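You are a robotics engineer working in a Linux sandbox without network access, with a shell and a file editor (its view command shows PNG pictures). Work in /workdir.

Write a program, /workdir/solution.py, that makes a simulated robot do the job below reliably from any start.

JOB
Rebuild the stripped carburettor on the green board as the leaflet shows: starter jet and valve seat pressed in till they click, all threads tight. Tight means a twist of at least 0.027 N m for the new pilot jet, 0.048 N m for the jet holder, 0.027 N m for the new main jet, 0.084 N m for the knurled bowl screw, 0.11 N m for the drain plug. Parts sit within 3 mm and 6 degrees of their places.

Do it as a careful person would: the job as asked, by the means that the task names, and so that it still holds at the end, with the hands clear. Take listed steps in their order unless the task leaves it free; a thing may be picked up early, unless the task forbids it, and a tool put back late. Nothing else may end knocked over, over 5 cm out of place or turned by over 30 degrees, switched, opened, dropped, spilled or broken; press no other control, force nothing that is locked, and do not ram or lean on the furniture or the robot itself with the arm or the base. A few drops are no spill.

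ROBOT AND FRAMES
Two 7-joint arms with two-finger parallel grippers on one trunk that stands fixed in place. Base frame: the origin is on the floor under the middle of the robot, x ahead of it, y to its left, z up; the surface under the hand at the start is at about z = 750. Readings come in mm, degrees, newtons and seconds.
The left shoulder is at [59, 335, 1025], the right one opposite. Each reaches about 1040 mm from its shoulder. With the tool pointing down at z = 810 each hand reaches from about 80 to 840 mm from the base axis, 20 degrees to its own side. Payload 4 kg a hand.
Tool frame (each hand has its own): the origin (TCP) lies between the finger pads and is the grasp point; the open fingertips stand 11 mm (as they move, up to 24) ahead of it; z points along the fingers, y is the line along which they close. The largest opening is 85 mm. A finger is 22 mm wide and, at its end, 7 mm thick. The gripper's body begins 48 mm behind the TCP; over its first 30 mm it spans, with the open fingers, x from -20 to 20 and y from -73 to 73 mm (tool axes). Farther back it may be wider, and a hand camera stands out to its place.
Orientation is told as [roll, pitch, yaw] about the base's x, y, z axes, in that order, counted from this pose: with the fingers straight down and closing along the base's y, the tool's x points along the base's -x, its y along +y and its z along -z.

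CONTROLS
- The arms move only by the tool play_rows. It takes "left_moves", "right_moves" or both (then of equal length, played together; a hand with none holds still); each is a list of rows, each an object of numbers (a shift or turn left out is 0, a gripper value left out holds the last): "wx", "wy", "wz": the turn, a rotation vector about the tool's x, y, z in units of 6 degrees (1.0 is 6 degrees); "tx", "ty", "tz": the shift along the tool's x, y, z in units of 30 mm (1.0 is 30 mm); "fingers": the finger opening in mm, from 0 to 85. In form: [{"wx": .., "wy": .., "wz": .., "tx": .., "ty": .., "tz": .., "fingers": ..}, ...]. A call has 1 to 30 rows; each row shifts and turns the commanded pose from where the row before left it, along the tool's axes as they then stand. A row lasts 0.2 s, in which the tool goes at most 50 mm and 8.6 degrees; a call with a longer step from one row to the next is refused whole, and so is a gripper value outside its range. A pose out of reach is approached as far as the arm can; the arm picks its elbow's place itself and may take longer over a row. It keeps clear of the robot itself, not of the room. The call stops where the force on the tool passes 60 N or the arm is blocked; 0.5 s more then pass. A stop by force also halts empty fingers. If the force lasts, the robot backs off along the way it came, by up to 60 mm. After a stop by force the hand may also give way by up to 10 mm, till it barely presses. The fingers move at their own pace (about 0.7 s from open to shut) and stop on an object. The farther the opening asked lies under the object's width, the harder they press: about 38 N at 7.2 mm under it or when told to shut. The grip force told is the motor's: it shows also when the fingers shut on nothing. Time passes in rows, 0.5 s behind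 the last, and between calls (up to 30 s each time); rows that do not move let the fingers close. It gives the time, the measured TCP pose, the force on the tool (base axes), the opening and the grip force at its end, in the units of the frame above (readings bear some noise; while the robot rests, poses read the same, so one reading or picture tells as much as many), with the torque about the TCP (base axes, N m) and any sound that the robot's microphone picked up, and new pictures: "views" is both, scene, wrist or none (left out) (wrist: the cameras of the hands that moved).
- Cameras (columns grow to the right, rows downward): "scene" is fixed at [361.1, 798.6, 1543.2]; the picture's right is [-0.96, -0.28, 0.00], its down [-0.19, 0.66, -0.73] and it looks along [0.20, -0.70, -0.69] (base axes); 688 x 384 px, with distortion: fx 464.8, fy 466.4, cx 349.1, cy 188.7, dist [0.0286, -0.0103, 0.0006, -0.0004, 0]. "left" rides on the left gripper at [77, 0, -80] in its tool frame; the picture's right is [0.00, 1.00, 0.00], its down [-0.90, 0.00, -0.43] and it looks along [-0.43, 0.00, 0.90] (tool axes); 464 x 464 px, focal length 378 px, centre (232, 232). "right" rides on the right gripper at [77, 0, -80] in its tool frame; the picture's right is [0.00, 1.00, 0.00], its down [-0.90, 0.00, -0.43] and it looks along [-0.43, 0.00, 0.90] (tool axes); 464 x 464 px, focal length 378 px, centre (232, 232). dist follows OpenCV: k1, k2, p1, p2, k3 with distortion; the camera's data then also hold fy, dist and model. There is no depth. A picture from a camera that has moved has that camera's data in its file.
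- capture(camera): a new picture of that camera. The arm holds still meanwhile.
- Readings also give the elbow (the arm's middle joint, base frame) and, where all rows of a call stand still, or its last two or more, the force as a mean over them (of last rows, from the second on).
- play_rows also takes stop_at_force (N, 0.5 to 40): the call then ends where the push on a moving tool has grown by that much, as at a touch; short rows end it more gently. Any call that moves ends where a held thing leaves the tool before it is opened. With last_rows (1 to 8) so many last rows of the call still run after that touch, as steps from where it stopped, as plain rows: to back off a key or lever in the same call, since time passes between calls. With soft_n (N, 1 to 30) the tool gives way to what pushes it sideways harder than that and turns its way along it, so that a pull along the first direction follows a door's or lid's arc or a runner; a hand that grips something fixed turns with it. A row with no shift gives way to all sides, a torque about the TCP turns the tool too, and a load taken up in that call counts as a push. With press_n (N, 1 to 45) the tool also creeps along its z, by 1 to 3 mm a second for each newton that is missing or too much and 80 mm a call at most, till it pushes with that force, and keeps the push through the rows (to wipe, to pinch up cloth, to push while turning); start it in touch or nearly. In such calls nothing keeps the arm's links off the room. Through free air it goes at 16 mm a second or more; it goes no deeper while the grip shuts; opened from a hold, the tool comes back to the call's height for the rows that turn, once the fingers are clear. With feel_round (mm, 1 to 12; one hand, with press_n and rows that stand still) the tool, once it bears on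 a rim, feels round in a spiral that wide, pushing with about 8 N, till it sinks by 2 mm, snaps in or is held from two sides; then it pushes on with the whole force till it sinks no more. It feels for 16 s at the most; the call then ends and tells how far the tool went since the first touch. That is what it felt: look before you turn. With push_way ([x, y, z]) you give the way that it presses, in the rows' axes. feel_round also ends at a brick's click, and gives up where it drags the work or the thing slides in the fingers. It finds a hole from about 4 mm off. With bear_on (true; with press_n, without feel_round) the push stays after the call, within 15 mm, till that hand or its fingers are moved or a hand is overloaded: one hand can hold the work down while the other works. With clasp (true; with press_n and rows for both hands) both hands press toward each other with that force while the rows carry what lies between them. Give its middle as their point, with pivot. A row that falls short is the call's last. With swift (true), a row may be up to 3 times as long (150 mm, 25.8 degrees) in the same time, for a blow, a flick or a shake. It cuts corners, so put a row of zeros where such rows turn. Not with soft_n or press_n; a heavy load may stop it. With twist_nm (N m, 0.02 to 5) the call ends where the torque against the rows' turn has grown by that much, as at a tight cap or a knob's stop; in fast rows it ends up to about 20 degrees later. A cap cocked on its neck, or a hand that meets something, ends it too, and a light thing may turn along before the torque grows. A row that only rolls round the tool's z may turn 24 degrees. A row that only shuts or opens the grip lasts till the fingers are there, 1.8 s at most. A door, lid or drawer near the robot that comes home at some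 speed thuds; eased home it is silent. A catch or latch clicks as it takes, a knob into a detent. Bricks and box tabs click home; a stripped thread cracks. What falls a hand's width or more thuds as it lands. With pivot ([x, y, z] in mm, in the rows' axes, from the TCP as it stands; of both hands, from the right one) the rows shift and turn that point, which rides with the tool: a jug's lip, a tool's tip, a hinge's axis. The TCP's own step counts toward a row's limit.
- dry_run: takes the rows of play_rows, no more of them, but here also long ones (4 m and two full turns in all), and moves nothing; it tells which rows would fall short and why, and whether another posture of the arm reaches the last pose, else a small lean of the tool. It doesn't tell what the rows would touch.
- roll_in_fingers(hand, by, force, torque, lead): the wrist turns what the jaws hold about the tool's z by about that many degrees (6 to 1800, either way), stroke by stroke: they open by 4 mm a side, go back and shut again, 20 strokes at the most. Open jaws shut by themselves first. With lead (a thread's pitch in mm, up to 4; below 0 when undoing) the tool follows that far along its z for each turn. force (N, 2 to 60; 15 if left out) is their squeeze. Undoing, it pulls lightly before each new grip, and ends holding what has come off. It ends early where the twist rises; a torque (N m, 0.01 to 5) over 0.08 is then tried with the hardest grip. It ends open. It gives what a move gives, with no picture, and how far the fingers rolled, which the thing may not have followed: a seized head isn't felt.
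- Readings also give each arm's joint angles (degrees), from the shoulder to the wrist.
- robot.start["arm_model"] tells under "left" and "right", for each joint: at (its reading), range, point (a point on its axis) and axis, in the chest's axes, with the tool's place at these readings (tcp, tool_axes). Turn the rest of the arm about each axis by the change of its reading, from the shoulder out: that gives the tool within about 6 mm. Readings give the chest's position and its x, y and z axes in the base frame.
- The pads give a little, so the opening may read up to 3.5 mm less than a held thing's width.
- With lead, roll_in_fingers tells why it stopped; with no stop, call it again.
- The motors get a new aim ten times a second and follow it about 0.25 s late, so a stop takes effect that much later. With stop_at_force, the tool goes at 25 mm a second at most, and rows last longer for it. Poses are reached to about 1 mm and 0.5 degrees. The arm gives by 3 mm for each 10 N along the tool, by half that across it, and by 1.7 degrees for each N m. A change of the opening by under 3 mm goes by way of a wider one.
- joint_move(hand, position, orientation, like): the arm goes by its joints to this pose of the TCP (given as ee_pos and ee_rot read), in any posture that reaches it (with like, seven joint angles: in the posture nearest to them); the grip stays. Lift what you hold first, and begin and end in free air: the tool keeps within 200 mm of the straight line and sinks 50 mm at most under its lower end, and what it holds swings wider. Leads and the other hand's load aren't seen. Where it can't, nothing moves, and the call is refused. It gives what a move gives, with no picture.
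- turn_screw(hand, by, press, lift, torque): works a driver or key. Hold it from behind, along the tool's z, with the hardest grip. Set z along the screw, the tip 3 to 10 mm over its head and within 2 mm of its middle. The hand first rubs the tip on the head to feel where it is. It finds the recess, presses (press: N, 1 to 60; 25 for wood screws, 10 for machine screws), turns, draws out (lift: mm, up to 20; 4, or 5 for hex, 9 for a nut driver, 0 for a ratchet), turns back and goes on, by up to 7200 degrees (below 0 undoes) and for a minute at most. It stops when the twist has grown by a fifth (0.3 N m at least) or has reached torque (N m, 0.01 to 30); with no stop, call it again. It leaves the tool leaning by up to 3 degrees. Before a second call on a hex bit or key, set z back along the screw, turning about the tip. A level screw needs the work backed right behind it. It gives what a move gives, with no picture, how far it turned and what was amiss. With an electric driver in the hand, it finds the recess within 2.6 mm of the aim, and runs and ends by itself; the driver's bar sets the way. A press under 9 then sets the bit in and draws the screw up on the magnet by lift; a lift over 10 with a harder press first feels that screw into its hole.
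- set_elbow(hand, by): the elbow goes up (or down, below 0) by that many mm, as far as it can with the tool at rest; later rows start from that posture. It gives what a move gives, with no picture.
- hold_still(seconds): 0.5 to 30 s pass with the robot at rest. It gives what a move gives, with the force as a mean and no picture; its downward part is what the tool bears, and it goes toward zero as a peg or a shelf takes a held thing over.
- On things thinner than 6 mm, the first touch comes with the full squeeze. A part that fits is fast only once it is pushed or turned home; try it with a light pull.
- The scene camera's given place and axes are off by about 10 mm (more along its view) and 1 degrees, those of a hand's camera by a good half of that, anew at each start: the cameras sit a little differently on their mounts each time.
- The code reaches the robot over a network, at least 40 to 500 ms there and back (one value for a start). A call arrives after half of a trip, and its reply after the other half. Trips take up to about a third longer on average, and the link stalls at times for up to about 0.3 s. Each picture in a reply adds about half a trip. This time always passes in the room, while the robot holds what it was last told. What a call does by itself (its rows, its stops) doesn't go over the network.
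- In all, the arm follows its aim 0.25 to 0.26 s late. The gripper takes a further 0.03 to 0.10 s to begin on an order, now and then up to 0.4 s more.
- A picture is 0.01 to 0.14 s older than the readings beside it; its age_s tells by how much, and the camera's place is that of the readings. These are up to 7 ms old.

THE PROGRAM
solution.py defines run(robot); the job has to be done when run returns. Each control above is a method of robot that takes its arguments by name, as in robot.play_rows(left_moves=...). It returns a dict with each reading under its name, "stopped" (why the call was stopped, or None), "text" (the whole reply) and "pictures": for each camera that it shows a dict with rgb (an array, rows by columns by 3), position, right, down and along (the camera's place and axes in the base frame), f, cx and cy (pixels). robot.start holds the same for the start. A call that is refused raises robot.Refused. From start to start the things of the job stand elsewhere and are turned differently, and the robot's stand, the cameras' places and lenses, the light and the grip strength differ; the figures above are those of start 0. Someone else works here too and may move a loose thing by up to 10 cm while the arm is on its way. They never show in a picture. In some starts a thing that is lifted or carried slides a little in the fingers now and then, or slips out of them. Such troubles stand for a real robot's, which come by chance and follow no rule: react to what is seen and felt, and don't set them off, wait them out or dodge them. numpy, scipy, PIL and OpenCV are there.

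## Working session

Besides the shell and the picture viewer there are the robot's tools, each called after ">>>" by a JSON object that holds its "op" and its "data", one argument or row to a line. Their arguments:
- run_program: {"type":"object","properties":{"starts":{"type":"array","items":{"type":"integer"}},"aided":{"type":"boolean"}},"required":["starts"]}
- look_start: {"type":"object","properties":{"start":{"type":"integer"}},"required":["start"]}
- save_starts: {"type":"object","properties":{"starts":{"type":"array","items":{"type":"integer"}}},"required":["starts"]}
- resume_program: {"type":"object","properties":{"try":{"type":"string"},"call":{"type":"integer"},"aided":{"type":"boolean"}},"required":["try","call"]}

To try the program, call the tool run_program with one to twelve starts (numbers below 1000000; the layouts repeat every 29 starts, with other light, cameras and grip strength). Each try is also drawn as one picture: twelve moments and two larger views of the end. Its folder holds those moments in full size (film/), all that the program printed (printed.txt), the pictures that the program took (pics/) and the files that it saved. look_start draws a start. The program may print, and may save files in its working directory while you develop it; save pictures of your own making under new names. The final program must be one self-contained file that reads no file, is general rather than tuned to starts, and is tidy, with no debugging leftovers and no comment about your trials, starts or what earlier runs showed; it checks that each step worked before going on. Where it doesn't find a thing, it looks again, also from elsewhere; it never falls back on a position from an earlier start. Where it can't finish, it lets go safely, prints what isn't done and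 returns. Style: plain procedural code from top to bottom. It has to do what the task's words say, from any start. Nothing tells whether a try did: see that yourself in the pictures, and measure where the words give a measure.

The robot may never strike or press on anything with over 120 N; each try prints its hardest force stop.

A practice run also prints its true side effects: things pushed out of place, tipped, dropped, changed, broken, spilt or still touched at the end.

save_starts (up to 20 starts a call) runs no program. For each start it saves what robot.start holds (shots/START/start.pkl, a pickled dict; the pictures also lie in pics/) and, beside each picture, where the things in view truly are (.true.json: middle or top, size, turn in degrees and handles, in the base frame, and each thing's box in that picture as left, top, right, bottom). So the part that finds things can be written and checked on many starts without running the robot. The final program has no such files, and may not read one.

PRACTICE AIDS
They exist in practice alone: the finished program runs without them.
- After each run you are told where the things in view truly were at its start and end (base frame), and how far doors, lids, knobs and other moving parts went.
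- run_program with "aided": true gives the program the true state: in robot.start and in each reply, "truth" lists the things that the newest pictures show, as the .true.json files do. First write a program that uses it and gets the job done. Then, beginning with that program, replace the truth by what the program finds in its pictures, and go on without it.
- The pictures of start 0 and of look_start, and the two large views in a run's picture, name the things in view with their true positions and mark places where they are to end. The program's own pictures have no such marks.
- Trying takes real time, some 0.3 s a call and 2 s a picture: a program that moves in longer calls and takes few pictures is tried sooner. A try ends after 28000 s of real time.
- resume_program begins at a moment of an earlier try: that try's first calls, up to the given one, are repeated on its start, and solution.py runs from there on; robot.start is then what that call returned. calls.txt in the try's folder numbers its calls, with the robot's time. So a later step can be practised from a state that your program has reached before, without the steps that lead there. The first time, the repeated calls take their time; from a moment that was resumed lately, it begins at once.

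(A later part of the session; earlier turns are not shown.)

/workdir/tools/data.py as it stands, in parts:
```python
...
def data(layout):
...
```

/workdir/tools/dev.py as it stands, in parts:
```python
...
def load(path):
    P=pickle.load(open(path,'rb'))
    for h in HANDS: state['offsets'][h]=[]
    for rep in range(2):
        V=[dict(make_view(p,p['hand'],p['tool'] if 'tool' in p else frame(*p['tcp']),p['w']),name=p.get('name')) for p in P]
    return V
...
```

>>> {"op": "run_program", "data": {
  "starts": [483,484,485,486,487,488,489,490,491,492,507,511]
}}

```text
start 483: the program ran to its end; ended at 1642 s after 917 calls; force stops 0; side effects: none; picture: runs/037_start483/film.png
truly, at the start (base frame, mm): stripped carburettor body middle [590.0, 72.0, 830.0], turned -159.0 degrees; twin float middle [723.0, 131.0, 774.0], turned 75.0 degrees; jet baffle middle [547.0, 285.0, 768.0], turned -95.0 degrees; bowl gasket middle [705.0, -80.0, 772.0], turned -90.0 degrees; washed float bowl middle [674.0, -292.0, 774.0], turned 177.0 degrees; copper washer middle [655.0, -162.0, 772.0], turned -90.0 degrees; intake collar middle [571.0, -185.0, 787.0], turned 180.0 degrees; new pilot jet middle [586.0, 369.0, 754.0], turned -5.0 degrees; starter jet middle [485.0, 322.0, 760.0], turned 12.0 degrees; float valve seat middle [527.0, 339.0, 769.0], turned 134.0 degrees; jet holder middle [505.0, -76.0, 759.0], turned -9.0 degrees; new main jet middle [737.0, 77.0, 768.0], turned -142.0 degrees; drain plug middle [708.0, 49.0, 771.0], turned 1.0 degrees; knurled bowl screw middle [725.0, -162.0, 793.0], turned -90.0 degrees; knurled bowl screw middle [725.0, -207.0, 793.0], turned -90.0 degrees
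truly, at the end (base frame, mm): stripped carburettor body middle [597.0, 73.0, 830.0], turned -159.0 degrees; bowl gasket middle [601.0, 75.0, 867.0], turned -159.0 degrees; washed float bowl middle [601.0, 74.0, 891.0], turned -159.0 degrees; copper washer middle [601.0, 74.0, 915.0], turned -39.0 degrees; intake collar middle [543.0, 53.0, 839.0], turned 118.0 degrees; drain plug middle [601.0, 74.0, 917.0], turned 92.0 degrees; knurled bowl screw middle [558.0, 58.0, 891.0], turned -122.0 degrees
truly, parts that move: fuel tap lever turns from 0 (shut) to 90 (open) degrees: 0 at the start, 0 to 0 on the way, -0 at the end
1545 Trouble with the intake collar: stopped in row 3 (right hand): the held thing left the tool; the commanded pose is now the measured one.
1642 The carburettor is rebuilt.

start 484: the program ran to its end; ended at 1446 s after 736 calls; force stops 0; side effects: none; picture: runs/037_start484/film.png
truly, at the start (base frame, mm): stripped carburettor body middle [567.0, -32.0, 830.0], turned -71.0 degrees; twin float middle [721.0, 13.0, 774.0], turned -127.0 degrees; jet baffle middle [614.0, 273.0, 756.0], turned -74.0 degrees; bowl gasket middle [705.0, -180.0, 772.0], turned -90.0 degrees; washed float bowl middle [575.0, -371.0, 780.0], turned 14.0 degrees; copper washer middle [655.0, -262.0, 772.0], turned -90.0 degrees; intake collar middle [571.0, -285.0, 787.0], turned 180.0 degrees; new pilot jet middle [576.0, 251.0, 769.0], turned -90.0 degrees; starter jet middle [671.0, 243.0, 772.0], turned 84.0 degrees; float valve seat middle [501.0, 254.0, 757.0], turned -104.0 degrees; jet holder middle [557.0, 292.0, 759.0], turned -135.0 degrees; new main jet middle [725.0, 117.0, 768.0], turned -56.0 degrees; drain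 plug middle [620.0, -296.0, 771.0], turned -45.0 degrees; knurled bowl screw middle [725.0, -262.0, 793.0], turned -90.0 degrees; knurled bowl screw middle [725.0, -307.0, 793.0], turned -90.0 degrees; green job board middle [640.0, -40.0, 780.0], turned -90.0 degrees
truly, at the end (base frame, mm): stripped carburettor body middle [567.0, -31.0, 830.0], turned -71.0 degrees; twin float middle [566.0, -27.0, 883.0], turned -71.0 degrees; bowl gasket middle [566.0, -27.0, 867.0], turned -71.0 degrees; washed float bowl middle [567.0, -28.0, 891.0], turned 109.0 degrees; drain plug middle [567.0, -28.0, 917.0], turned 92.0 degrees; knurled bowl screw middle [581.0, -71.0, 891.0], turned -138.0 degrees; knurled bowl screw middle [551.0, 16.0, 891.0], turned -126.0 degrees
truly, parts that move: fuel tap lever turns from 0 (shut) to 90 (open) degrees: 0 at the start, 0 to 0 on the way, 0 at the end
1446 The carburettor is rebuilt.

start 485: the program ran to its end; ended at 2382 s after 1363 calls; force stops 0; side effects: none; picture: runs/037_start485/film.png
truly, at the start (base frame, mm): stripped carburettor body middle [643.0, -93.0, 830.0], turned -7.0 degrees; float needle middle [727.0, 59.0, 770.0], turned 162.0 degrees; twin float middle [515.0, 238.0, 762.0], turned -79.0 degrees; jet baffle middle [492.0, -75.0, 756.0], turned -148.0 degrees; bowl gasket middle [705.0, -230.0, 772.0], turned -90.0 degrees; washed float bowl middle [572.0, -419.0, 780.0], turned -3.0 degrees; copper washer middle [655.0, -312.0, 772.0], turned -90.0 degrees; intake collar middle [571.0, -335.0, 787.0], turned 180.0 degrees; new pilot jet middle [522.0, 169.0, 769.0], turned -66.0 degrees; float valve seat middle [495.0, 113.0, 755.0], turned 92.0 degrees;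 jet holder middle [611.0, -2.0, 771.0], turned 48.0 degrees; new main jet middle [593.0, -284.0, 768.0], turned -126.0 degrees; drain plug middle [518.0, -304.0, 771.0], turned -3.0 degrees; knurled bowl screw middle [725.0, -312.0, 793.0], turned -90.0 degrees; knurled bowl screw middle [725.0, -357.0, 793.0], turned -90.0 degrees; green job board middle [640.0, -90.0, 780.0], turned -90.0 degrees
truly, at the end (base frame, mm): stripped carburettor body middle [630.0, -95.0, 830.0], turned -66.0 degrees; float needle middle [623.0, -77.0, 884.0], turned 125.0 degrees; twin float middle [629.0, -90.0, 883.0], turned -67.0 degrees; jet baffle middle [631.0, -96.0, 888.0], turned 160.0 degrees; bowl gasket middle [629.0, -91.0, 867.0], turned -67.0 degrees; washed float bowl middle [629.0, -91.0, 891.0], turned 114.0 degrees; new pilot jet middle [638.0, -111.0, 875.0], turned -78.0 degrees; float valve seat middle [623.0, -78.0, 878.0], turned 90.0 degrees; jet holder middle [631.0, -96.0, 884.0], turned 116.0 degrees; new main jet middle [631.0, -96.0, 894.0], turned -8.0 degrees; drain plug middle [629.0, -91.0, 917.0], turned -158.0 degrees; knurled bowl screw middle [647.0, -133.0, 891.0], turned -129.0 degrees; knurled bowl screw middle [611.0, -49.0, 891.0], turned -126.0 degrees
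truly, parts that move: fuel tap lever turns from 0 (shut) to 90 (open) degrees: 0 at the start, 0 to 0 on the way, 0 at the end
1123 Trouble with the jet baffle: it was not found.
1412 Trouble with the jet baffle: it was not found.
1670 Trouble with the jet baffle: it was not found.
2382 The carburettor is rebuilt.

start 486: the program ran to its end; ended at 2165 s after 1004 calls; force stops 0; side effects: none; picture: runs/037_start486/film.png
truly, at the start (base frame, mm): stripped carburettor body middle [719.0, 120.0, 830.0], turned -94.0 degrees; twin float middle [722.0, 275.0, 774.0], turned -39.0 degrees; jet baffle middle [614.0, 424.0, 756.0], turned -37.0 degrees; bowl gasket middle [705.0, -30.0, 772.0], turned -90.0 degrees; washed float bowl middle [538.0, 106.0, 786.0], turned -77.0 degrees; copper washer middle [655.0, -112.0, 772.0], turned -90.0 degrees; intake collar middle [571.0, -135.0, 787.0], turned -180.0 degrees; new pilot jet middle [541.0, 440.0, 757.0], turned -107.0 degrees; starter jet middle [551.0, 292.0, 772.0], turned 125.0 degrees; float valve seat middle [549.0, 354.0, 769.0], turned 119.0 degrees; jet holder middle [606.0, 354.0, 771.0], turned 141.0 degrees; new main jet middle [500.0, 305.0, 756.0], turned 78.0 degrees; drain plug middle [574.0, -2.0, 771.0], turned -83.0 degrees; knurled bowl screw middle [725.0, -112.0, 793.0], turned -90.0 degrees; knurled bowl screw middle [725.0, -157.0, 793.0], turned -90.0 degrees; green job board middle [640.0, 110.0, 780.0], turned -90.0 degrees
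truly, at the end (base frame, mm): stripped carburettor body middle [585.0, 94.0, 830.0], turned -79.0 degrees; washed float bowl middle [585.0, 98.0, 891.0], turned 101.0 degrees; copper washer middle [585.0, 98.0, 915.0], turned -39.0 degrees; intake collar middle [596.0, 39.0, 839.0], turned -169.0 degrees; drain plug middle [585.0, 98.0, 917.0], turned -20.0 degrees; knurled bowl screw middle [594.0, 53.0, 891.0], turned -143.0 degrees; knurled bowl screw middle [576.0, 143.0, 891.0], turned -104.0 degrees
truly, parts that move: fuel tap lever turns from 0 (shut) to 90 (open) degrees: -0 at the start, -0 to -0 on the way, -0 at the end
803 Trouble with the main jet: the arm does not reach its goal.
1838 Trouble with the drain plug: stopped in row 11 (left hand): the held thing left the tool; the commanded pose is now the measured one.
2165 The carburettor is rebuilt.

start 487: the program ran to its end; ended at 1701 s after 839 calls; force stops 0; side effects: none; picture: runs/037_start487/film.png
truly, at the start (base frame, mm): stripped carburettor body middle [649.0, -26.0, 830.0], turned 107.0 degrees; float needle middle [452.0, -45.0, 758.0], turned -103.0 degrees; twin float middle [487.0, 276.0, 770.0], turned 145.0 degrees; jet baffle middle [599.0, 326.0, 756.0], turned -103.0 degrees; bowl gasket middle [655.0, -180.0, 772.0], turned -90.0 degrees; washed float bowl middle [551.0, -360.0, 781.0], turned 177.0 degrees; copper washer middle [605.0, -262.0, 772.0], turned -90.0 degrees; intake collar middle [521.0, -285.0, 787.0], turned 180.0 degrees; new pilot jet middle [455.0, -75.0, 757.0], turned -17.0 degrees; starter jet middle [539.0, -22.0, 772.0], turned -174.0 degrees; float valve seat middle [578.0, 237.0, 769.0], turned 86.0 degrees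; jet holder middle [498.0, 151.0, 771.0], turned -155.0 degrees; new main jet middle [546.0, -137.0, 768.0], turned -134.0 degrees; drain plug middle [645.0, -333.0, 771.0], turned 102.0 degrees; knurled bowl screw middle [675.0, -262.0, 793.0], turned -90.0 degrees; knurled bowl screw middle [675.0, -307.0, 793.0], turned -90.0 degrees
truly, at the end (base frame, mm): stripped carburettor body middle [631.0, -17.0, 830.0], turned 122.0 degrees; twin float middle [634.0, -22.0, 883.0], turned 122.0 degrees; jet baffle middle [631.0, -17.0, 888.0], turned -147.0 degrees; bowl gasket middle [633.0, -21.0, 867.0], turned 121.0 degrees; washed float bowl middle [633.0, -21.0, 891.0], turned 122.0 degrees; intake collar middle [601.0, 31.0, 839.0], turned 31.0 degrees; new pilot jet middle [621.0, -2.0, 875.0], turned -69.0 degrees; starter jet middle [660.0, -30.0, 878.0], turned 8.0 degrees; float valve seat middle [641.0, -33.0, 878.0], turned 58.0 degrees; jet holder middle [630.0, -16.0, 884.0], turned -118.0 degrees; new main jet middle [630.0, -16.0, 894.0], turned 59.0 degrees; drain plug middle [633.0, -21.0, 917.0], turned 34.0 degrees; knurled bowl screw middle [609.0, 18.0, 891.0], turned -139.0 degrees; knurled bowl screw middle [657.0, -60.0, 891.0], turned -129.0 degrees
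1701 The carburettor is rebuilt.

start 488: the program ran to its end; ended at 1614 s after 817 calls; force stops 0; side effects: none; picture: runs/037_start488/film.png
truly, at the start (base frame, mm): stripped carburettor body middle [575.0, 35.0, 830.0], turned 95.0 degrees; float needle middle [609.0, -71.0, 770.0], turned 32.0 degrees; twin float middle [459.0, -11.0, 774.0], turned -23.0 degrees; jet baffle middle [541.0, 301.0, 768.0], turned -30.0 degrees; bowl gasket middle [605.0, -130.0, 772.0], turned -90.0 degrees; washed float bowl middle [480.0, -96.0, 786.0], turned 2.0 degrees; copper washer middle [555.0, -212.0, 772.0], turned -90.0 degrees; intake collar middle [471.0, -235.0, 787.0], turned 180.0 degrees; new pilot jet middle [461.0, 197.0, 769.0], turned -134.0 degrees; starter jet middle [404.0, 290.0, 760.0], turned -38.0 degrees; float valve seat middle [394.0, 100.0, 755.0], turned -90.0 degrees; jet holder middle [620.0, 267.0, 771.0], turned -60.0 degrees; new main jet middle [435.0, 343.0, 756.0], turned -123.0 degrees; drain plug middle [546.0, -318.0, 759.0], turned 91.0 degrees; knurled bowl screw middle [625.0, -212.0, 793.0], turned -90.0 degrees; knurled bowl screw middle [625.0, -257.0, 793.0], turned -90.0 degrees
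truly, at the end (base frame, mm): stripped carburettor body middle [573.0, 34.0, 830.0], turned 125.0 degrees; twin float middle [576.0, 30.0, 883.0], turned 125.0 degrees; jet baffle middle [572.0, 35.0, 888.0], turned -55.0 degrees; bowl gasket middle [575.0, 31.0, 867.0], turned 125.0 degrees; washed float bowl middle [575.0, 31.0, 891.0], turned -55.0 degrees; intake collar middle [540.0, 80.0, 839.0], turned -145.0 degrees; new pilot jet middle [562.0, 49.0, 875.0], turned 177.0 degrees; starter jet middle [603.0, 24.0, 878.0], turned -168.0 degrees; float valve seat middle [584.0, 19.0, 878.0], turned -78.0 degrees; jet holder middle [572.0, 35.0, 884.0], turned 66.0 degrees; new main jet middle [572.0, 35.0, 894.0], turned 8.0 degrees; drain plug middle [575.0, 31.0, 917.0], turned -29.0 degrees; knurled bowl screw middle [548.0, 69.0, 891.0], turned -135.0 degrees; knurled bowl screw middle [601.0, -7.0, 891.0], turned -125.0 degrees; carburettor leaflet middle [780.0, 380.0, 883.0], turned -90.0 degrees
truly, parts that move: fuel tap lever turns from 0 (shut) to 90 (open) degrees: 0 at the start, 0 to 0 on the way, 0 at the end
1614 The carburettor is rebuilt.

start 489: the program ran to its end; ended at 2068 s after 1006 calls; force stops 0; side effects: none; picture: runs/037_start489/film.png
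truly, at the start (base frame, mm): stripped carburettor body middle [589.0, 73.0, 830.0], turned -46.0 degrees; float needle middle [545.0, 352.0, 770.0], turned 8.0 degrees; twin float middle [735.0, 299.0, 774.0], turned 119.0 degrees; jet baffle middle [608.0, 228.0, 768.0], turned 80.0 degrees; bowl gasket middle [705.0, -80.0, 772.0], turned -90.0 degrees; washed float bowl middle [608.0, -81.0, 786.0], turned -90.0 degrees; copper washer middle [655.0, -162.0, 772.0], turned -90.0 degrees; intake collar middle [571.0, -185.0, 787.0], turned 180.0 degrees; new pilot jet middle [668.0, 186.0, 769.0], turned 174.0 degrees; starter jet middle [705.0, 146.0, 772.0], turned -39.0 degrees; float valve seat middle [619.0, 331.0, 769.0], turned -49.0 degrees; jet holder middle [702.0, 409.0, 759.0], turned 111.0 degrees; new main jet middle [668.0, 230.0, 768.0], turned 58.0 degrees; drain plug middle [629.0, -257.0, 759.0], turned 35.0 degrees; knurled bowl screw middle [725.0, -162.0, 793.0], turned -90.0 degrees; knurled bowl screw middle [725.0, -207.0, 793.0], turned -90.0 degrees
truly, at the end (base frame, mm): stripped carburettor body middle [587.0, 71.0, 830.0], turned -60.0 degrees; twin float middle [584.0, 75.0, 883.0], turned -60.0 degrees; jet baffle middle [587.0, 70.0, 888.0], turned -153.0 degrees; bowl gasket middle [585.0, 75.0, 867.0], turned -60.0 degrees; washed float bowl middle [585.0, 75.0, 891.0], turned -60.0 degrees; copper washer middle [585.0, 75.0, 915.0], turned -61.0 degrees; new pilot jet middle [596.0, 56.0, 875.0], turned -175.0 degrees; starter jet middle [558.0, 85.0, 878.0], turned 35.0 degrees; float valve seat middle [577.0, 88.0, 878.0], turned -72.0 degrees; jet holder middle [587.0, 70.0, 884.0], turned -106.0 degrees; new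 main jet middle [587.0, 70.0, 894.0], turned -105.0 degrees; drain plug middle [585.0, 75.0, 917.0], turned -77.0 degrees; knurled bowl screw middle [562.0, 115.0, 891.0], turned -64.0 degrees
truly, parts that move: fuel tap lever turns from 0 (shut) to 90 (open) degrees: 0 at the start, 0 to 0 on the way, 0 at the end
931 Trouble with the jet baffle: stopped in row 7 (left hand): the held thing left the tool; the commanded pose is now the measured one.
2068 The carburettor is rebuilt.

start 490: the program ran to its end; ended at 1825 s after 860 calls; force stops 0; side effects: none; picture: runs/037_start490/film.png
truly, at the start (base frame, mm): stripped carburettor body middle [675.0, 76.0, 830.0], turned 26.0 degrees; float needle middle [656.0, 400.0, 758.0], turned 109.0 degrees; twin float middle [605.0, 375.0, 770.0], turned 167.0 degrees; jet baffle middle [665.0, 231.0, 768.0], turned -137.0 degrees; bowl gasket middle [705.0, -80.0, 772.0], turned -90.0 degrees; washed float bowl middle [608.0, -81.0, 786.0], turned -90.0 degrees; copper washer middle [655.0, -162.0, 772.0], turned -90.0 degrees; intake collar middle [571.0, -185.0, 787.0], turned 180.0 degrees; new pilot jet middle [521.0, 48.0, 769.0], turned -90.0 degrees; starter jet middle [632.0, 182.0, 772.0], turned -179.0 degrees; float valve seat middle [556.0, 253.0, 769.0], turned 81.0 degrees; jet holder middle [532.0, -10.0, 771.0], turned -116.0 degrees; new main jet middle [606.0, 281.0, 768.0], turned 107.0 degrees; drain plug middle [590.0, -282.0, 759.0], turned 180.0 degrees; knurled bowl screw middle [725.0, -162.0, 793.0], turned -90.0 degrees; knurled bowl screw middle [725.0, -207.0, 793.0], turned -90.0 degrees
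truly, at the end (base frame, mm): stripped carburettor body middle [602.0, 60.0, 830.0], turned -63.0 degrees; bowl gasket middle [601.0, 64.0, 867.0], turned -64.0 degrees; washed float bowl middle [601.0, 64.0, 891.0], turned -63.0 degrees; drain plug middle [601.0, 64.0, 917.0], turned 103.0 degrees; knurled bowl screw middle [621.0, 23.0, 891.0], turned -148.0 degrees; knurled bowl screw middle [580.0, 105.0, 891.0], turned -122.0 degrees
truly, parts that move: fuel tap lever turns from 0 (shut) to 90 (open) degrees: 0 at the start, 0 to 0 on the way, 0 at the end
1825 The carburettor is rebuilt.

start 491: the program ran to its end; ended at 1468 s after 759 calls; force stops 0; side effects: none; picture: runs/037_start491/film.png
truly, at the start (base frame, mm): stripped carburettor body middle [535.0, 93.0, 830.0], turned -176.0 degrees; twin float middle [538.0, 322.0, 774.0], turned 167.0 degrees; jet baffle middle [445.0, 406.0, 756.0], turned -153.0 degrees; bowl gasket middle [605.0, -80.0, 772.0], turned -90.0 degrees; washed float bowl middle [449.0, -67.0, 786.0], turned -116.0 degrees; copper washer middle [555.0, -162.0, 772.0], turned -90.0 degrees; intake collar middle [471.0, -185.0, 787.0], turned 180.0 degrees; new pilot jet middle [434.0, 212.0, 769.0], turned -3.0 degrees; starter jet middle [628.0, 203.0, 772.0], turned 93.0 degrees; float valve seat middle [509.0, 390.0, 757.0], turned 2.0 degrees; jet holder middle [392.0, 101.0, 759.0], turned 5.0 degrees; new main jet middle [565.0, 10.0, 768.0], turned 0.0 degrees; drain plug middle [461.0, -231.0, 771.0], turned -63.0 degrees; knurled bowl screw middle [625.0, -162.0, 793.0], turned -90.0 degrees; knurled bowl screw middle [625.0, -207.0, 793.0], turned -90.0 degrees; green job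 board middle [540.0, 60.0, 780.0], turned -90.0 degrees
truly, at the end (base frame, mm): stripped carburettor body middle [535.0, 93.0, 830.0], turned -176.0 degrees; twin float middle [539.0, 93.0, 883.0], turned -176.0 degrees; jet baffle middle [533.0, 93.0, 888.0], turned 167.0 degrees; bowl gasket middle [539.0, 93.0, 867.0], turned -176.0 degrees; washed float bowl middle [539.0, 93.0, 891.0], turned -176.0 degrees; intake collar middle [479.0, 89.0, 839.0], turned -86.0 degrees; new pilot jet middle [517.0, 92.0, 875.0], turned 81.0 degrees; starter jet middle [559.0, 113.0, 878.0], turned 51.0 degrees; float valve seat middle [554.0, 94.0, 878.0], turned -69.0 degrees; jet holder middle [534.0, 93.0, 884.0], turned -56.0 degrees; new main jet middle [534.0, 93.0, 894.0], turned -176.0 degrees; drain plug middle [539.0, 93.0, 917.0], turned -132.0 degrees; knurled bowl screw middle [493.0, 90.0, 891.0], turned -118.0 degrees; knurled bowl screw middle [584.0, 96.0, 891.0], turned -113.0 degrees; gas lighter middle [749.0, -718.0, 884.0], turned -86.0 degrees; carburettor leaflet middle [780.0, 430.0, 883.0], turned -90.0 degrees
truly, parts that move: fuel tap lever turns from 0 (shut) to 90 (open) degrees: 0 at the start, 0 to 0 on the way, 0 at the end
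1468 The carburettor is rebuilt.

start 492: the program ran to its end; ended at 5137 s after 2970 calls; force stops 0; side effects: none; picture: runs/037_start492/film.png
truly, at the start (base frame, mm): stripped carburettor body middle [605.0, 33.0, 830.0], turned -89.0 degrees; float needle middle [513.0, -78.0, 770.0], turned 31.0 degrees; twin float middle [613.0, 368.0, 762.0], turned -69.0 degrees; jet baffle middle [621.0, 210.0, 768.0], turned -86.0 degrees; bowl gasket middle [693.0, -135.0, 772.0], turned -92.0 degrees; washed float bowl middle [547.0, -141.0, 786.0], turned 2.0 degrees; copper washer middle [641.0, -216.0, 772.0], turned -92.0 degrees; intake collar middle [556.0, -237.0, 787.0], turned 178.0 degrees; new pilot jet middle [692.0, 273.0, 769.0], turned 159.0 degrees; starter jet middle [660.0, 172.0, 772.0], turned -146.0 degrees; float valve seat middle [701.0, 326.0, 755.0], turned 179.0 degrees; jet holder middle [537.0, -89.0, 771.0], turned -137.0 degrees; new main jet middle [588.0, -207.0, 768.0], turned -10.0 degrees; drain plug middle [734.0, -335.0, 759.0], turned -114.0 degrees; knurled bowl screw middle [711.0, -218.0, 793.0], turned -92.0 degrees; knurled bowl screw middle [709.0, -263.0, 793.0], turned -92.0 degrees
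truly, at the end (base frame, mm): stripped carburettor body middle [607.0, 34.0, 830.0], turned -92.0 degrees; washed float bowl middle [613.0, 36.0, 894.0], turned -89.0 degrees; intake collar middle [557.0, -236.0, 787.0], turned 178.0 degrees
truly, parts that move: fuel tap lever turns from 0 (shut) to 90 (open) degrees: 0 at the start, 0 to 0 on the way, 0 at the end; choke lever turns from 0 (shut) to 45 (open) degrees: -0 at the start, -0 to -0 on the way, -0 at the end
1190 The first screw is not home yet.
1242 The first screw is not home yet.
1295 The first screw is not home yet.
1346 The first screw is not home yet.
1415 Trouble with the first screw: the fingers did not get it.
1456 Trouble with the first screw: the fingers did not get it.
1743 Trouble with the second screw: the arm does not reach its goal.
2040 The second screw is not home yet.
2264 The second screw is not home yet.
2418 The second screw is not home yet.
2760 Trouble with the second screw: it was not found.
3080 Trouble with the second screw: it was not found.
3464 Trouble with the second screw: it was not found.
3811 Trouble with the second screw: it was not found.
4125 Trouble with the second screw: it was not found.
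4446 Trouble with the second screw: it was not found.
4806 Trouble with the second screw: it was not found.
5127 Trouble with the second screw: it was not found.
5137 Not fitted: second screw, copper washer, drain plug, intake collar.

start 507: the program did not end by itself; ended at 43 s after 40 calls; force stops 0; side effects: none; picture: runs/037_start507/film.png
truly, at the start (base frame, mm): stripped carburettor body middle [591.0, -58.0, 830.0], turned 2.0 degrees; float needle middle [411.0, -9.0, 758.0], turned -169.0 degrees; twin float middle [541.0, 264.0, 769.0], turned -173.0 degrees; jet baffle middle [566.0, 113.0, 768.0], turned 126.0 degrees; bowl gasket middle [605.0, -180.0, 772.0], turned -90.0 degrees; washed float bowl middle [432.0, -131.0, 786.0], turned 41.0 degrees; copper washer middle [555.0, -262.0, 772.0], turned -90.0 degrees; intake collar middle [471.0, -285.0, 787.0], turned 180.0 degrees; new pilot jet middle [458.0, -8.0, 769.0], turned 141.0 degrees; starter jet middle [420.0, 265.0, 760.0], turned -117.0 degrees; float valve seat middle [557.0, 75.0, 769.0], turned 113.0 degrees; jet holder middle [510.0, 132.0, 771.0], turned -135.0 degrees; new main jet middle [563.0, 50.0, 768.0], turned 35.0 degrees; drain plug middle [526.0, -202.0, 771.0], turned 138.0 degrees; knurled bowl screw middle [625.0, -262.0, 793.0], turned -90.0 degrees; knurled bowl screw middle [625.0, -307.0, 793.0], turned -90.0 degrees
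truly, at the end (base frame, mm): stripped carburettor body middle [591.0, -58.0, 830.0], turned 2.0 degrees; twin float middle [541.0, 264.0, 769.0], turned -173.0 degrees; jet baffle middle [566.0, 113.0, 768.0], turned 126.0 degrees; bowl gasket middle [605.0, -180.0, 772.0], turned -90.0 degrees; washed float bowl middle [432.0, -131.0, 786.0], turned 41.0 degrees; intake collar middle [471.0, -285.0, 787.0], turned 180.0 degrees; new pilot jet middle [458.0, -8.0, 769.0], turned 141.0 degrees; starter jet middle [420.0, 265.0, 760.0], turned -117.0 degrees; float valve seat middle [557.0, 75.0, 769.0], turned 113.0 degrees; jet holder middle [510.0, 132.0, 771.0], turned -135.0 degrees; new main jet middle [563.0, 50.0, 768.0], turned 35.0 degrees; drain plug middle [526.0, -202.0, 771.0], turned 138.0 degrees; knurled bowl screw middle [625.0, -262.0, 793.0], turned -90.0 degrees; knurled bowl screw middle [625.0, -307.0, 793.0], turned -90.0 degrees; emery stick middle [844.0, -270.0, 753.0], turned 8.0 degrees; brake shoe middle [782.0, -153.0, 762.0], turned 162.0 degrees
truly, parts that move: fuel tap lever turns from 0 (shut) to 90 (open) degrees: 0 at the start, 0 to 0 on the way, 0 at the end

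start 511: the program ran to its end; ended at 1637 s after 892 calls; force stops 0; side effects: none; picture: runs/037_start511/film.png
truly, at the start (base frame, mm): stripped carburettor body middle [529.0, 67.0, 830.0], turned -151.0 degrees; float needle middle [573.0, 380.0, 758.0], turned -171.0 degrees; twin float middle [457.0, -70.0, 774.0], turned -24.0 degrees; jet baffle middle [569.0, 174.0, 768.0], turned -20.0 degrees; bowl gasket middle [642.0, -87.0, 772.0], turned -90.0 degrees; washed float bowl middle [545.0, -89.0, 786.0], turned -90.0 degrees; copper washer middle [592.0, -169.0, 772.0], turned -90.0 degrees; intake collar middle [508.0, -193.0, 787.0], turned -180.0 degrees; new pilot jet middle [663.0, 46.0, 769.0], turned -6.0 degrees; starter jet middle [639.0, 95.0, 772.0], turned 8.0 degrees; float valve seat middle [664.0, 119.0, 769.0], turned 156.0 degrees; jet holder middle [659.0, 399.0, 755.0], turned 174.0 degrees; new main jet middle [485.0, 227.0, 768.0], turned -146.0 degrees; drain plug middle [512.0, -243.0, 771.0], turned -108.0 degrees; knurled bowl screw middle [662.0, -169.0, 793.0], turned -90.0 degrees; knurled bowl screw middle [663.0, -214.0, 793.0], turned -90.0 degrees
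truly, at the end (base frame, mm): stripped carburettor body middle [528.0, 69.0, 830.0], turned -166.0 degrees; twin float middle [533.0, 70.0, 883.0], turned -166.0 degrees; jet baffle middle [526.0, 68.0, 888.0], turned -51.0 degrees; washed float bowl middle [532.0, 69.0, 891.0], turned 14.0 degrees; new pilot jet middle [510.0, 64.0, 875.0], turned 71.0 degrees; starter jet middle [549.0, 93.0, 878.0], turned 67.0 degrees; float valve seat middle [546.0, 73.0, 878.0], turned -157.0 degrees; jet holder middle [527.0, 68.0, 884.0], turned 178.0 degrees; new main jet middle [527.0, 68.0, 894.0], turned 58.0 degrees
truly, parts that move: fuel tap lever turns from 0 (shut) to 90 (open) degrees: 0 at the start, 0 to 0 on the way, 0 at the end
1637 The carburettor is rebuilt.
```

```bash
cd /workdir; ls -la runs/037_start507; cat runs/037_start507/printed.txt; tail -5 runs/037_start507/calls.txt | cut -c1-300; cat runs/037_start507/log.txt; for s in 483 484 485 486 487 488 489 490 491 492 511; do tail -1 runs/037_start$s/log.txt; done; dmesg 2>/dev/null | tail; free -m
```

```text
total 1572
drwxr-xr-x   4 agent agent    4096 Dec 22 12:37 .
drwxr-xr-x 171 agent agent    4096 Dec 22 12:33 ..
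-rw-r--r--   1 agent agent     747 Jan  1  1970 calls.txt
drwxr-xr-x   2 agent agent    4096 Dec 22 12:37 film
-rw-r--r--   1 agent agent 1465899 Jan  1  1970 film.png
-rw-r--r--   1 agent agent    3029 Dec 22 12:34 joints.txt
-rw-r--r--   1 agent agent     189 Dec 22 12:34 log.txt
drwxr-xr-x   2 agent agent    4096 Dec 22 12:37 pics
-rw-r--r--   1 agent agent       0 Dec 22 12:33 printed.txt
-rw-r--r--   1 agent agent  107103 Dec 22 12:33 solution.py
-rw-r--r--   1 agent agent     764 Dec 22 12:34 times.txt
36 40.7 s capture
37 42.0 s play_rows
38 42.0 s capture
39 43.3 s play_rows
40 43.4 s capture
  11.2 calibrate left [-2.4 -0.   9.3  0.3  0.5  0.3]
  32.5 calibrate right [ 1.6 -1.7 -4.9 -0.2 -0.4 -0. ]
  43.3 survey (300,) 16
  43.3 body (array([587. , -58.2, 762.4]), 2) 0.59 None
1642.1 end real 3007 cpu 58 pics 149
1446.0 end real 2887 cpu 51 pics 126
2382.0 end real 4200 cpu 125 pics 372
2164.8 end real 3795 cpu 65 pics 173
1701.4 end real 3210 cpu 79 pics 150
1614.3 end real 3077 cpu 57 pics 132
2068.3 end real 3729 cpu 74 pics 172
1824.6 end real 3421 cpu 76 pics 147
1468.0 end real 2769 cpu 59 pics 128
5137.1 end real 8270 cpu 863 pics 929
1636.7 end real 3051 cpu 60 pics 145
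               total        used        free      shared  buff/cache   available
Mem:            3984         354        3272          13         593        3630
Swap:              0           0           0
```

```bash
cd /workdir; W=220 ./lg 492 | awk '$1>880 && $1<2500' | cut -c1-220
```

```text
 880.3 grip #89 d [0. 0.1 -0.1] tilt 0.5 m 0.56 0.45 0.40 0.29 w 44.5 g 34 None
 880.3 body #89 d [-0.2 -0.2 0.] -0.0 m 0.67 0.67
 887.0 advance False foot [-1.1 -0.7 14.5] F [-0.6 -0.2 -0.6]
 891.9 advance True foot [-1.2 0.3 6.2] F [0.4 -0.5 1.3]
 891.9 release foot [-1.2 0.3 6.2] [0.4 -0.5 1.3]
 897.5 body #91 d [-0.3 0.1 -0.] -0.0 m 0.65 0.65
 897.5 seen #91 twin float merit 0.56 miss [0.3 -0.4 0.7] tilt 2.4 yaw -0 None
 910.1 inspect #93 gasket -> gasket 1.13 [692.3 -134.8 771.7] | true None
 913.3 TAKE gasket right hover 0.85 cost 2.6 lean 1 u 251 grip [0. 0. 16.5] 
 919.7 grip #95 d [-0.8 -0.2 0.2] tilt 1.1 m 0.77 w 58.8 g 33 None
 923.9 grip #96 d [0.2 -0.1 0.2] tilt 0.5 m 0.70 0.57 0.44 0.42 w 58.8 g 34 None
 923.9 body #96 d [0.2 0.4 0.] -0.1 m 0.51 0.51
 930.7 advance False foot [0.1 0.8 7.2] F [0.2 -1.1 0.5]
 934.9 advance False foot [0.4 0.1 3.] F [-0.7 -1. 3.7]
 934.9 release foot [0.4 0.1 3.] [-0.7 -1. 3.7]
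 941.3 body #98 d [0.1 -0.3 0.] -0.0 m 0.53 0.53
 941.3 seen #98 gasket merit 0.59 miss [0.1 0.1 0.7] tilt 1.8 yaw 0 None
 946.3 inspect #100 float bowl -> float bowl 0.66 [546.6 -140.6 785.5] | true None
 951.0 TAKE float bowl right hover 0.59 cost 2.3 lean 0 u 160 grip [0. 0. 39.3] 
 956.7 grip #102 d [-0.2 -0.1 -0.2] tilt 0.4 m 0.52 w 58.4 g 34 None
 962.2 grip #103 d [0.1 0. 0.1] tilt 0.1 m 0.46 0.32 0.27 0.22 w 58.4 g 33 None
 962.2 body #103 d [-0.2 0. 0.] -0.1 m 0.53 0.53
 969.0 advance False foot [-1.1 0.2 8.9] F [0.7 -0.3 -1.4]
 973.4 advance False foot [0.3 -0.1 2.6] F [-0.6 0.2 1.5]
 973.4 release foot [0.3 -0.1 2.6] [-0.6 0.2 1.5]
 979.0 body #105 d [-0.1 -0. 0.] 0.3 m 0.52 0.49
 979.0 seen #105 float bowl merit 0.66 miss [0.1 -0.4 0.5] tilt 0.3 yaw -0 None
 984.4 inspect #107 first screw -> first screw 0.97 [710.6 -217.3 793.7] | true None
 986.8 TAKE first screw right hover 0.59 cost 2.5 lean 0 u 48 grip [0. 0. 74.4] 
 992.9 grip #109 d [-3.5 -0.2 0.] tilt 3.3 m 0.25 w 12.8 g 34 None
 997.4 grip #110 d [0.1 0.2 0.3] tilt 0.4 m 0.58 0.61 0.54 0.56 w 12.8 g 34 None
 997.4 body #110 d [-0.3 0.5 0.] -0.3 m 0.56 0.56
1001.9 advance True foot [46. -1.3 41.2] F [0. 0.1 1.4]
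1002.7 grip #111 d [-1.3 0.2 -0.1] tilt 1.2 m 0.63 0.59 0.52 0.52 w 12.8 g 33 None
1002.7 body #111 d [0. 0.3 0.] -0.3 m 0.50 0.50
1006.9 advance True foot [45.8 -0.2 41.7] F [-0.7 0.2 0.8]
1007.7 grip #112 d [-1.1 0.2 -0.1] tilt 1.0 m 0.62 0.60 0.54 0.53 w 12.8 g 34 None
1007.7 body #112 d [0.2 -0. 0.] 0.2 m 0.50 0.49
1010.4 advance True foot [47.2 -0.7 41.7] F [0.1 0.4 -0.4]
1011.2 grip #113 d [-1.3 0.2 -0.] tilt 1.2 m 0.62 0.58 0.50 0.51 w 12.8 g 33 None
1011.2 body #113 d [-0.1 -0.1 0.] -0.1 m 0.51 0.51
1015.7 advance True foot [46.7 -1. 41.8] F [-0.5 -0.7 0.9]
1016.4 grip #114 d [-1.3 0.2 -0.] tilt 1.2 m 0.64 0.59 0.51 0.53 w 12.8 g 33 None
1016.4 body #114 d [-0.2 -0. 0.] 0.1 m 0.51 0.51
1020.9 advance True foot [47.6 -0.7 41.] F [0.3 -0.2 0.1]
1021.6 grip #115 d [-0.8 0.2 -0.] tilt 0.6 m 0.63 0.60 0.47 0.55 w 12.8 g 34 None
1021.6 body #115 d [0.1 -0.1 -0.] -0.1 m 0.51 0.51
1026.0 advance True foot [46.5 0.6 41.5] F [0.2 0.8 0.6]
1026.8 grip #116 d [-0.5 0.2 0.] tilt 0.3 m 0.62 0.61 0.50 0.52 w 12.8 g 34 None
1026.8 body #116 d [0.1 -0. 0.] -0.0 m 0.52 0.54
1030.4 advance True foot [46.1 -0.5 41.7] F [0.2 -0.1 0.9]
1031.2 grip #117 d [-0.5 0.3 -0.1] tilt 0.5 m 0.64 0.60 0.45 0.50 w 12.8 g 34 None
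1031.2 body #117 d [-0.1 0.2 0.] 0.0 m 0.51 0.52
1037.3 advance True foot [46.6 -1.3 31.4] F [-1.2 0.2 -0.3]
1037.3 release foot [46.6 -1.3 31.4] [-1.2 0.2 -0.3]
1186.6 strokes False 300 300 300 300 301 300 300 300 300 300 301(-0.04) total 3302
1190.5 body #119 d [-0.1 0.3 0.] 0.9 m 0.34 0.34
1190.5 seen #119 first screw merit 0.53 miss [0.1 -0.7 -3.9] tilt 2.3 yaw -14 None
1190.5 PRINT The first screw is not home yet.
1238.7 strokes False 300 300 300 total 901
1242.4 body #121 d [-0.2 0.3 0.] 0.4 m 0.34 0.35
1242.4 seen #121 first screw merit 0.48 miss [0.1 -0.4 -3.6] tilt 1.4 yaw -3 None
1242.4 PRINT The first screw is not home yet.
1290.9 strokes False 300 301 301 total 902
1294.6 body #123 d [-0.2 0.2 -0.] 0.3 m 0.33 0.32
1294.6 seen #123 first screw merit 0.50 miss [0.1 -0.5 -3.9] tilt 1.7 yaw -8 None
1294.6 PRINT The first screw is not home yet.
1341.7 strokes False 300 300 301(0.04) total 901
1345.9 body #125 d [-0.3 0.4 0.] 0.1 m 0.34 0.34
1345.9 seen #125 first screw merit 0.17 miss [0. -0.4 -4.7] tilt 1.4 yaw 6 None
1345.9 PRINT The first screw is not home yet.
1376.2 survey (240, ([604.1, -8.4, 856.5])) 6
1376.2 search #131 (0,) first screw 0.59 [525.8 -15.7 767.] T85
1376.2 search #131 (10,) first screw 0.59 [525.8 -15.7 767.] T85
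1386.5 inspect #133 first screw -> first screw 0.62 [525.5 -15.3 766.4] T86 | true None
1408.7 TAKE first screw left hover 0.69 cost 8.4 lean 0 u 21 grip [6. 8.3 23.] -> relay [521.5 -86. 765.6]
1414.9 PRINT Trouble with the first screw: the fingers did not get it.
1423.2 body #136 d [0.1 0.2 -0.] -0.2 m 0.36 0.36
1428.9 inspect #138 first screw -> first screw 0.55 [529. -15.1 766.2] T86; first screw 0.50 [529. -15.1 766.1] T86 | true None
1449.3 TAKE first screw left hover 0.65 cost 7.9 lean 0 u 21 grip [6.8 6.1 23.2] -> relay [517.9 -88.9 766.]
1456.2 PRINT Trouble with the first screw: the fingers did not get it.
1465.7 body #141 d [0. -0.1 -0.] -0.1 m 0.37 0.36
1480.7 inspect #143 first screw -> | true None
1516.3 survey (240, ([529. , -15.1, 766.2])) 6
1516.3 search #149 (0,) first screw 0.48 [527.6 -26.5 758.5] T78
1516.3 search #149 (10,) first screw 0.48 [525.4 -24.7 766.6] T85
1541.7 inspect #151 first screw -> first screw 0.55 [525.8 -24.1 766.1] T86 | true None
1568.0 TAKE first screw right hover 0.53 cost 7.5 lean 0 u 114 grip [-7.9 -1.1 23.3] -> relay [541.5 -81.3 766.]
1574.9 advance touched [-0.1 0.7 0.4]
1576.1 grip #153 d [0. 0. 0.] tilt 0.0 m 0.22 w 3.8 g 30 None
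1589.7 advance True foot [540. -80.5 764.3] F [0.4 -0.2 1.]
1589.7 release foot [118.5 -65.4 -100.9] [0.4 -0.2 1.]
1595.6 inspect #155 first screw -> first screw 0.63 [539.2 -110.1 766.4] T85 | true None
1599.0 TAKE first screw right hover 0.58 cost 12.9 lean 40 u 271 grip [29. 0. 58.8] 
1603.8 grip #157 d [-0.8 0.2 1.2] tilt 0.8 m 0.67 w 12.2 g 34 None
1611.1 grip #158 d [0.1 0.1 0.6] tilt 0.3 m 0.61 0.54 0.45 0.45 w 12.2 g 34 None
1611.1 body #158 d [-0.6 0.1 -0.] 0.1 m 0.27 0.24
1616.9 advance False foot [46.4 -1. 26.9] F [0. 0.5 0.8]
1616.9 release foot [46.4 -1. 26.9] [0. 0.5 0.8]
1712.6 strokes True 300 300(-0.04) 300 300 206!(0.00) 22!(-0.03) 22!(-0.03) 19!(-0.02) 22!(-0.02) total 1491
1716.7 body #160 d [0.6 -0.3 -0.] -0.2 m 0.28 0.30
1716.7 seen #160 first screw merit 0.70 miss [0.2 0.3 1.4] tilt 0.9 yaw 8 None
1723.2 inspect #162 second screw -> second screw 1.01 [710.2 -261.3 793.4] | true None
1726.9 TAKE second screw right hover 0.66 cost 5.3 lean 10 u 139 grip [-8.8 0. 74.1] 
1733.8 grip #164 d [-2.2 -0.5 -0.3] tilt 2.2 m 0.26 w 12.6 g 34 None
1738.7 grip #165 d [1.3 0.1 0.5] tilt 1.4 m 0.65 0.66 0.60 0.55 w 12.6 g 34 None
1738.7 body #165 d [0.5 0.5 -0.] -0.2 m 0.31 0.30
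1742.8 PRINT Trouble with the second screw: the arm does not reach its goal.
1752.2 advance True foot [298.2 106.1 -56.6] F [0.7 0.9 1.]
1752.2 release foot [298.2 106.1 -56.6] [0.7 0.9 1.]
1761.3 body #167 d [-0.4 0.1 0.] 0.2 m 0.30 0.29
1766.8 inspect #169 second screw -> | true None
1782.5 survey (240, ([710.2, -261.3, 793.4])) 6
1782.5 search #175 (0,) second screw 0.62 [618.9 -250.4 766.7] T85
1782.5 search #175 (10,) second screw 0.62 [618.9 -250.4 766.7] T85
1789.6 inspect #177 second screw -> second screw 0.60 [619.1 -250.6 766.9] T85 | true None
1805.3 TAKE second screw right hover 0.55 cost 7.7 lean 0 u 80 grip [36.7 35.7 24.1] -> relay [529.3 -138.6 765.1]
1810.7 grip #179 d [0. 0. 0.] tilt 0.0 m 0.17 w 15.7 g 34 None
1823.2 advance True foot [528.9 -139.3 764.1] F [-0.2 -0.6 0.2]
1823.2 release foot [177.3 -76.8 -101.] [-0.2 -0.6 0.2]
1830.5 inspect #181 second screw -> second screw 0.53 [542.1 -113.5 765.4] T83 | true None
1841.7 TAKE second screw right hover 0.68 cost 7.3 lean 13 u 240 grip [-33.7 0. 36.4] -> relay [508.4 -110.5 769.4]
1848.5 grip #183 d [0.1 1.9 -0.7] tilt 2.3 m 0.62 w 8.8 g 34 None
1862.5 advance False foot [507.3 -110.9 767.4] F [-0.1 0.2 4.]
1862.5 release foot [148.9 -98.4 -97.6] [-0.1 0.2 4.]
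1868.3 inspect #185 second screw -> second screw 0.53 [537.4 -107.8 766.4] T86; second screw 0.49 [537.2 -107.8 766.4] T86 | true None
1873.9 TAKE second screw right hover 0.57 cost 14.9 lean 31 u 156 grip [-36.4 0. 52.7] 
1880.8 grip #187 d [-1. -0.6 1.] tilt 0.8 m 0.61 w 12.7 g 34 None
1886.0 grip #188 d [0.4 -0.1 0.3] tilt 0.6 m 0.68 0.66 0.62 0.48 w 12.7 g 33 None
1886.0 body #188 d [0.2 -0.4 0.] 0.1 m 0.35 0.35
1890.7 advance True foot [-47.4 -0.3 46.8] F [1.3 0.1 1.2]
1891.4 grip #189 d [1.2 1.5 1.4] tilt 2.5 m 0.61 0.59 0.42 0.31 w 12.4 g 33 None
1891.4 body #189 d [0. -0.1 0.] 0.3 m 0.35 0.35
1895.9 advance True foot [-46.9 -1. 46.1] F [-0.4 -0.1 -0.8]
1896.7 grip #190 d [0.9 -0.4 0.7] tilt 1.3 m 0.54 0.48 0.43 0.43 w 12.6 g 34 None
1896.7 body #190 d [0.1 0.1 0.] 0.1 m 0.27 0.32
1902.5 advance False foot [-46.4 0.4 26.7] F [-1.6 0.6 0.6]
1902.5 release foot [-46.4 0.4 26.7] [-1.6 0.6 0.6]
2028.8 HEARD thud
2036.5 strokes False 300 300 300 301(0.05) 300 300 301 301 300 300(0.04) total 3004
2040.2 body #192 d [-1. 2.3 -0.] -1.9 m 0.23 0.32
2040.2 seen #192 second screw merit 0.08 miss [-0.2 0.1 -1.5] tilt 0.8 yaw 0 None
2040.2 PRINT The second screw is not home yet.
2067.9 survey (240, ([608.2, 85.1, 859.9])) 6
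2067.9 search #198 (0,) second screw 0.55 [613.4 117.4 770.8] T77
2067.9 search #198 (10,) second screw 0.55 [613.4 117.4 770.8] T77
2081.6 inspect #200 second screw -> second screw 0.59 [613.6 117.4 769.9] T79 | true None
2099.1 TAKE second screw left hover 0.58 cost 15.0 lean 20 u 282 grip [11.5 35.7 26.8] -> relay [563.3 -96.5 765.1]
2106.2 grip #202 d [0.2 -0.2 -0.1] tilt 0.3 m 0.29 w 10.0 g 33 None
2121.4 advance False foot [564.6 -95.8 764.8] F [0.6 0. 3.4]
2121.4 release foot [135.6 -39.7 -100.5] [0.6 0. 3.4]
2127.5 inspect #204 second screw -> | true None
2140.4 inspect #206 second screw -> | true None
2160.5 survey (240, ([537.9, -110.5, 770.8])) 6
2160.5 search #212 (0,) second screw 0.61 [554.4 -101.4 766.6] T85
2160.5 search #212 (10,) second screw 0.61 [554.4 -101.4 766.6] T85
2168.3 inspect #214 second screw -> second screw 0.60 [554.6 -101.9 766.7] T85 | true None
2181.3 TAKE second screw left hover 0.66 cost 12.6 lean 40 u 92 grip [-29. 0. 58.8] 
2186.7 grip #216 d [0.2 0.1 0.2] tilt 0.3 m 0.84 w 12.4 g 34 None
2192.3 grip #217 d [3. -0.1 2.9] tilt 4.1 m 0.88 0.83 0.69 0.53 w 12.4 g 34 None
2192.3 body #217 d [0.3 -0.3 -0.] -0.1 m 0.32 0.34
2198.1 advance False foot [-46.4 1.1 27.1] F [1.5 0. -0.4]
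2198.1 release foot [-46.4 1.1 27.1] [1.5 0. -0.4]
2260.1 strokes False 300(0.04) 300 301 300 total 1201
2263.6 body #219 d [0.1 0.4 0.] -0.1 m 0.35 0.36
2263.6 seen #219 second screw merit 0.10 miss [-0.2 0.2 -1.1] tilt 1.1 yaw 4 None
2263.6 PRINT The second screw is not home yet.
2269.9 inspect #221 second screw -> | true None
2297.1 survey (240, ([608.5, 84.7, 860.3])) 6
2297.1 search #227 (0,) second screw 0.43 [521.7 81. 761.9] T75
2297.1 search #227 (10,) second screw 0.43 [521.6 81.1 762.] T75
2323.0 inspect #229 second screw -> second screw 0.46 [520.8 80.6 763.2] T76 | true None
2338.2 TAKE second screw right hover 0.61 cost 6.5 lean 0 u 318 grip [34.8 -2.9 31.5] -> relay [509.4 -112.2 765.1]
2344.3 grip #231 d [0. 0.5 -0.5] tilt 1.0 m 0.38 w 8.4 g 34 None
2356.9 advance False foot [510.3 -113.1 760.6] F [-0.5 -0.2 -0.2]
2356.9 release foot [154.2 -93.2 -104.6] [-0.5 -0.2 -0.2]
2363.0 inspect #233 second screw -> second screw 0.55 [538.3 -109.6 766.3] T86 | true None
2370.5 TAKE second screw right hover 0.64 cost 16.5 lean 21 u 161 grip [-42.3 0. 44.9] 
2377.4 grip #235 d [-1.3 0.4 0.8] tilt 0.3 m 0.66 w 12.4 g 33 None
2383.6 grip #236 d [0.3 -0.4 0.3] tilt 0.6 m 0.74 0.69 0.61 0.48 w 12.4 g 33 None
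2383.6 body #236 d [-0.1 2.1 -0.] -1.8 m 0.26 0.47
2387.9 advance True foot [-45.4 -0.9 44.2] F [-0.3 -0.6 0.5]
2388.7 grip #237 d [-0.3 0.3 -0.3] tilt 1.3 m 0.60 0.52 0.53 0.54 w 12.4 g 34 None
2388.7 body #237 d [-2.6 -17.6 0.] -13.8 m 0.38 0.53
2395.1 advance False foot [-46.4 -0.4 27.] F [0.4 0.4 -0.9]
2395.1 release foot [-46.4 -0.4 27.] [0.4 0.4 -0.9]
2413.2 advance touched [0.4 0.4 0.9]
2414.0 strokes False total 0
2417.7 body #239 d [-0.1 21.4 0.1] 16.8 m 0.11 0.28
2417.7 seen #239 second screw merit 0.29 miss [0.2 -0.3 -2.1] tilt 1.4 yaw 7 None
2417.7 PRINT The second screw is not home yet.
2421.0 inspect #241 second screw -> | true None
2432.8 inspect #243 second screw -> | true None
2444.2 inspect #245 second screw -> | true None
2473.0 survey (240, ([612.1, 81.8, 859.5])) 6
2473.0 search #251 (0,) second screw 0.33 [549.8 0.6 773.5] T96
2473.0 search #251 (10,) second screw 0.35 [665.6 227.5 768.8] T83
2499.3 inspect #253 second screw -> | true None
```

```bash
cd /workdir; export OMP_NUM_THREADS=1 OPENBLAS_NUM_THREADS=1; cat > /tmp/p1.py <<'E'
import pickle,cv2,numpy as np,sys
D=pickle.load(open(f'/workdir/runs/037_start{sys.argv[1]}/data.pkl','rb'))['pics']
ims=[]
for i in eval(sys.argv[2]):
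    im=cv2.imdecode(D[i-1]['png'],1)[...,::-1].copy(); cv2.putText(im,str(i),(5,20),0,.7,(0,255,255),2); ims.append(im)
n=4
while len(ims)%n: ims.append(0*ims[0])
cv2.imwrite('/tmp/a.png',np.vstack([np.hstack(ims[i:i+n]) for i in range(0,len(ims),n)]))
E
python3 /tmp/p1.py 492 "[104,105,109,110,111,117,118,119,124,125,159,160]"
```

```text
(no output)
```

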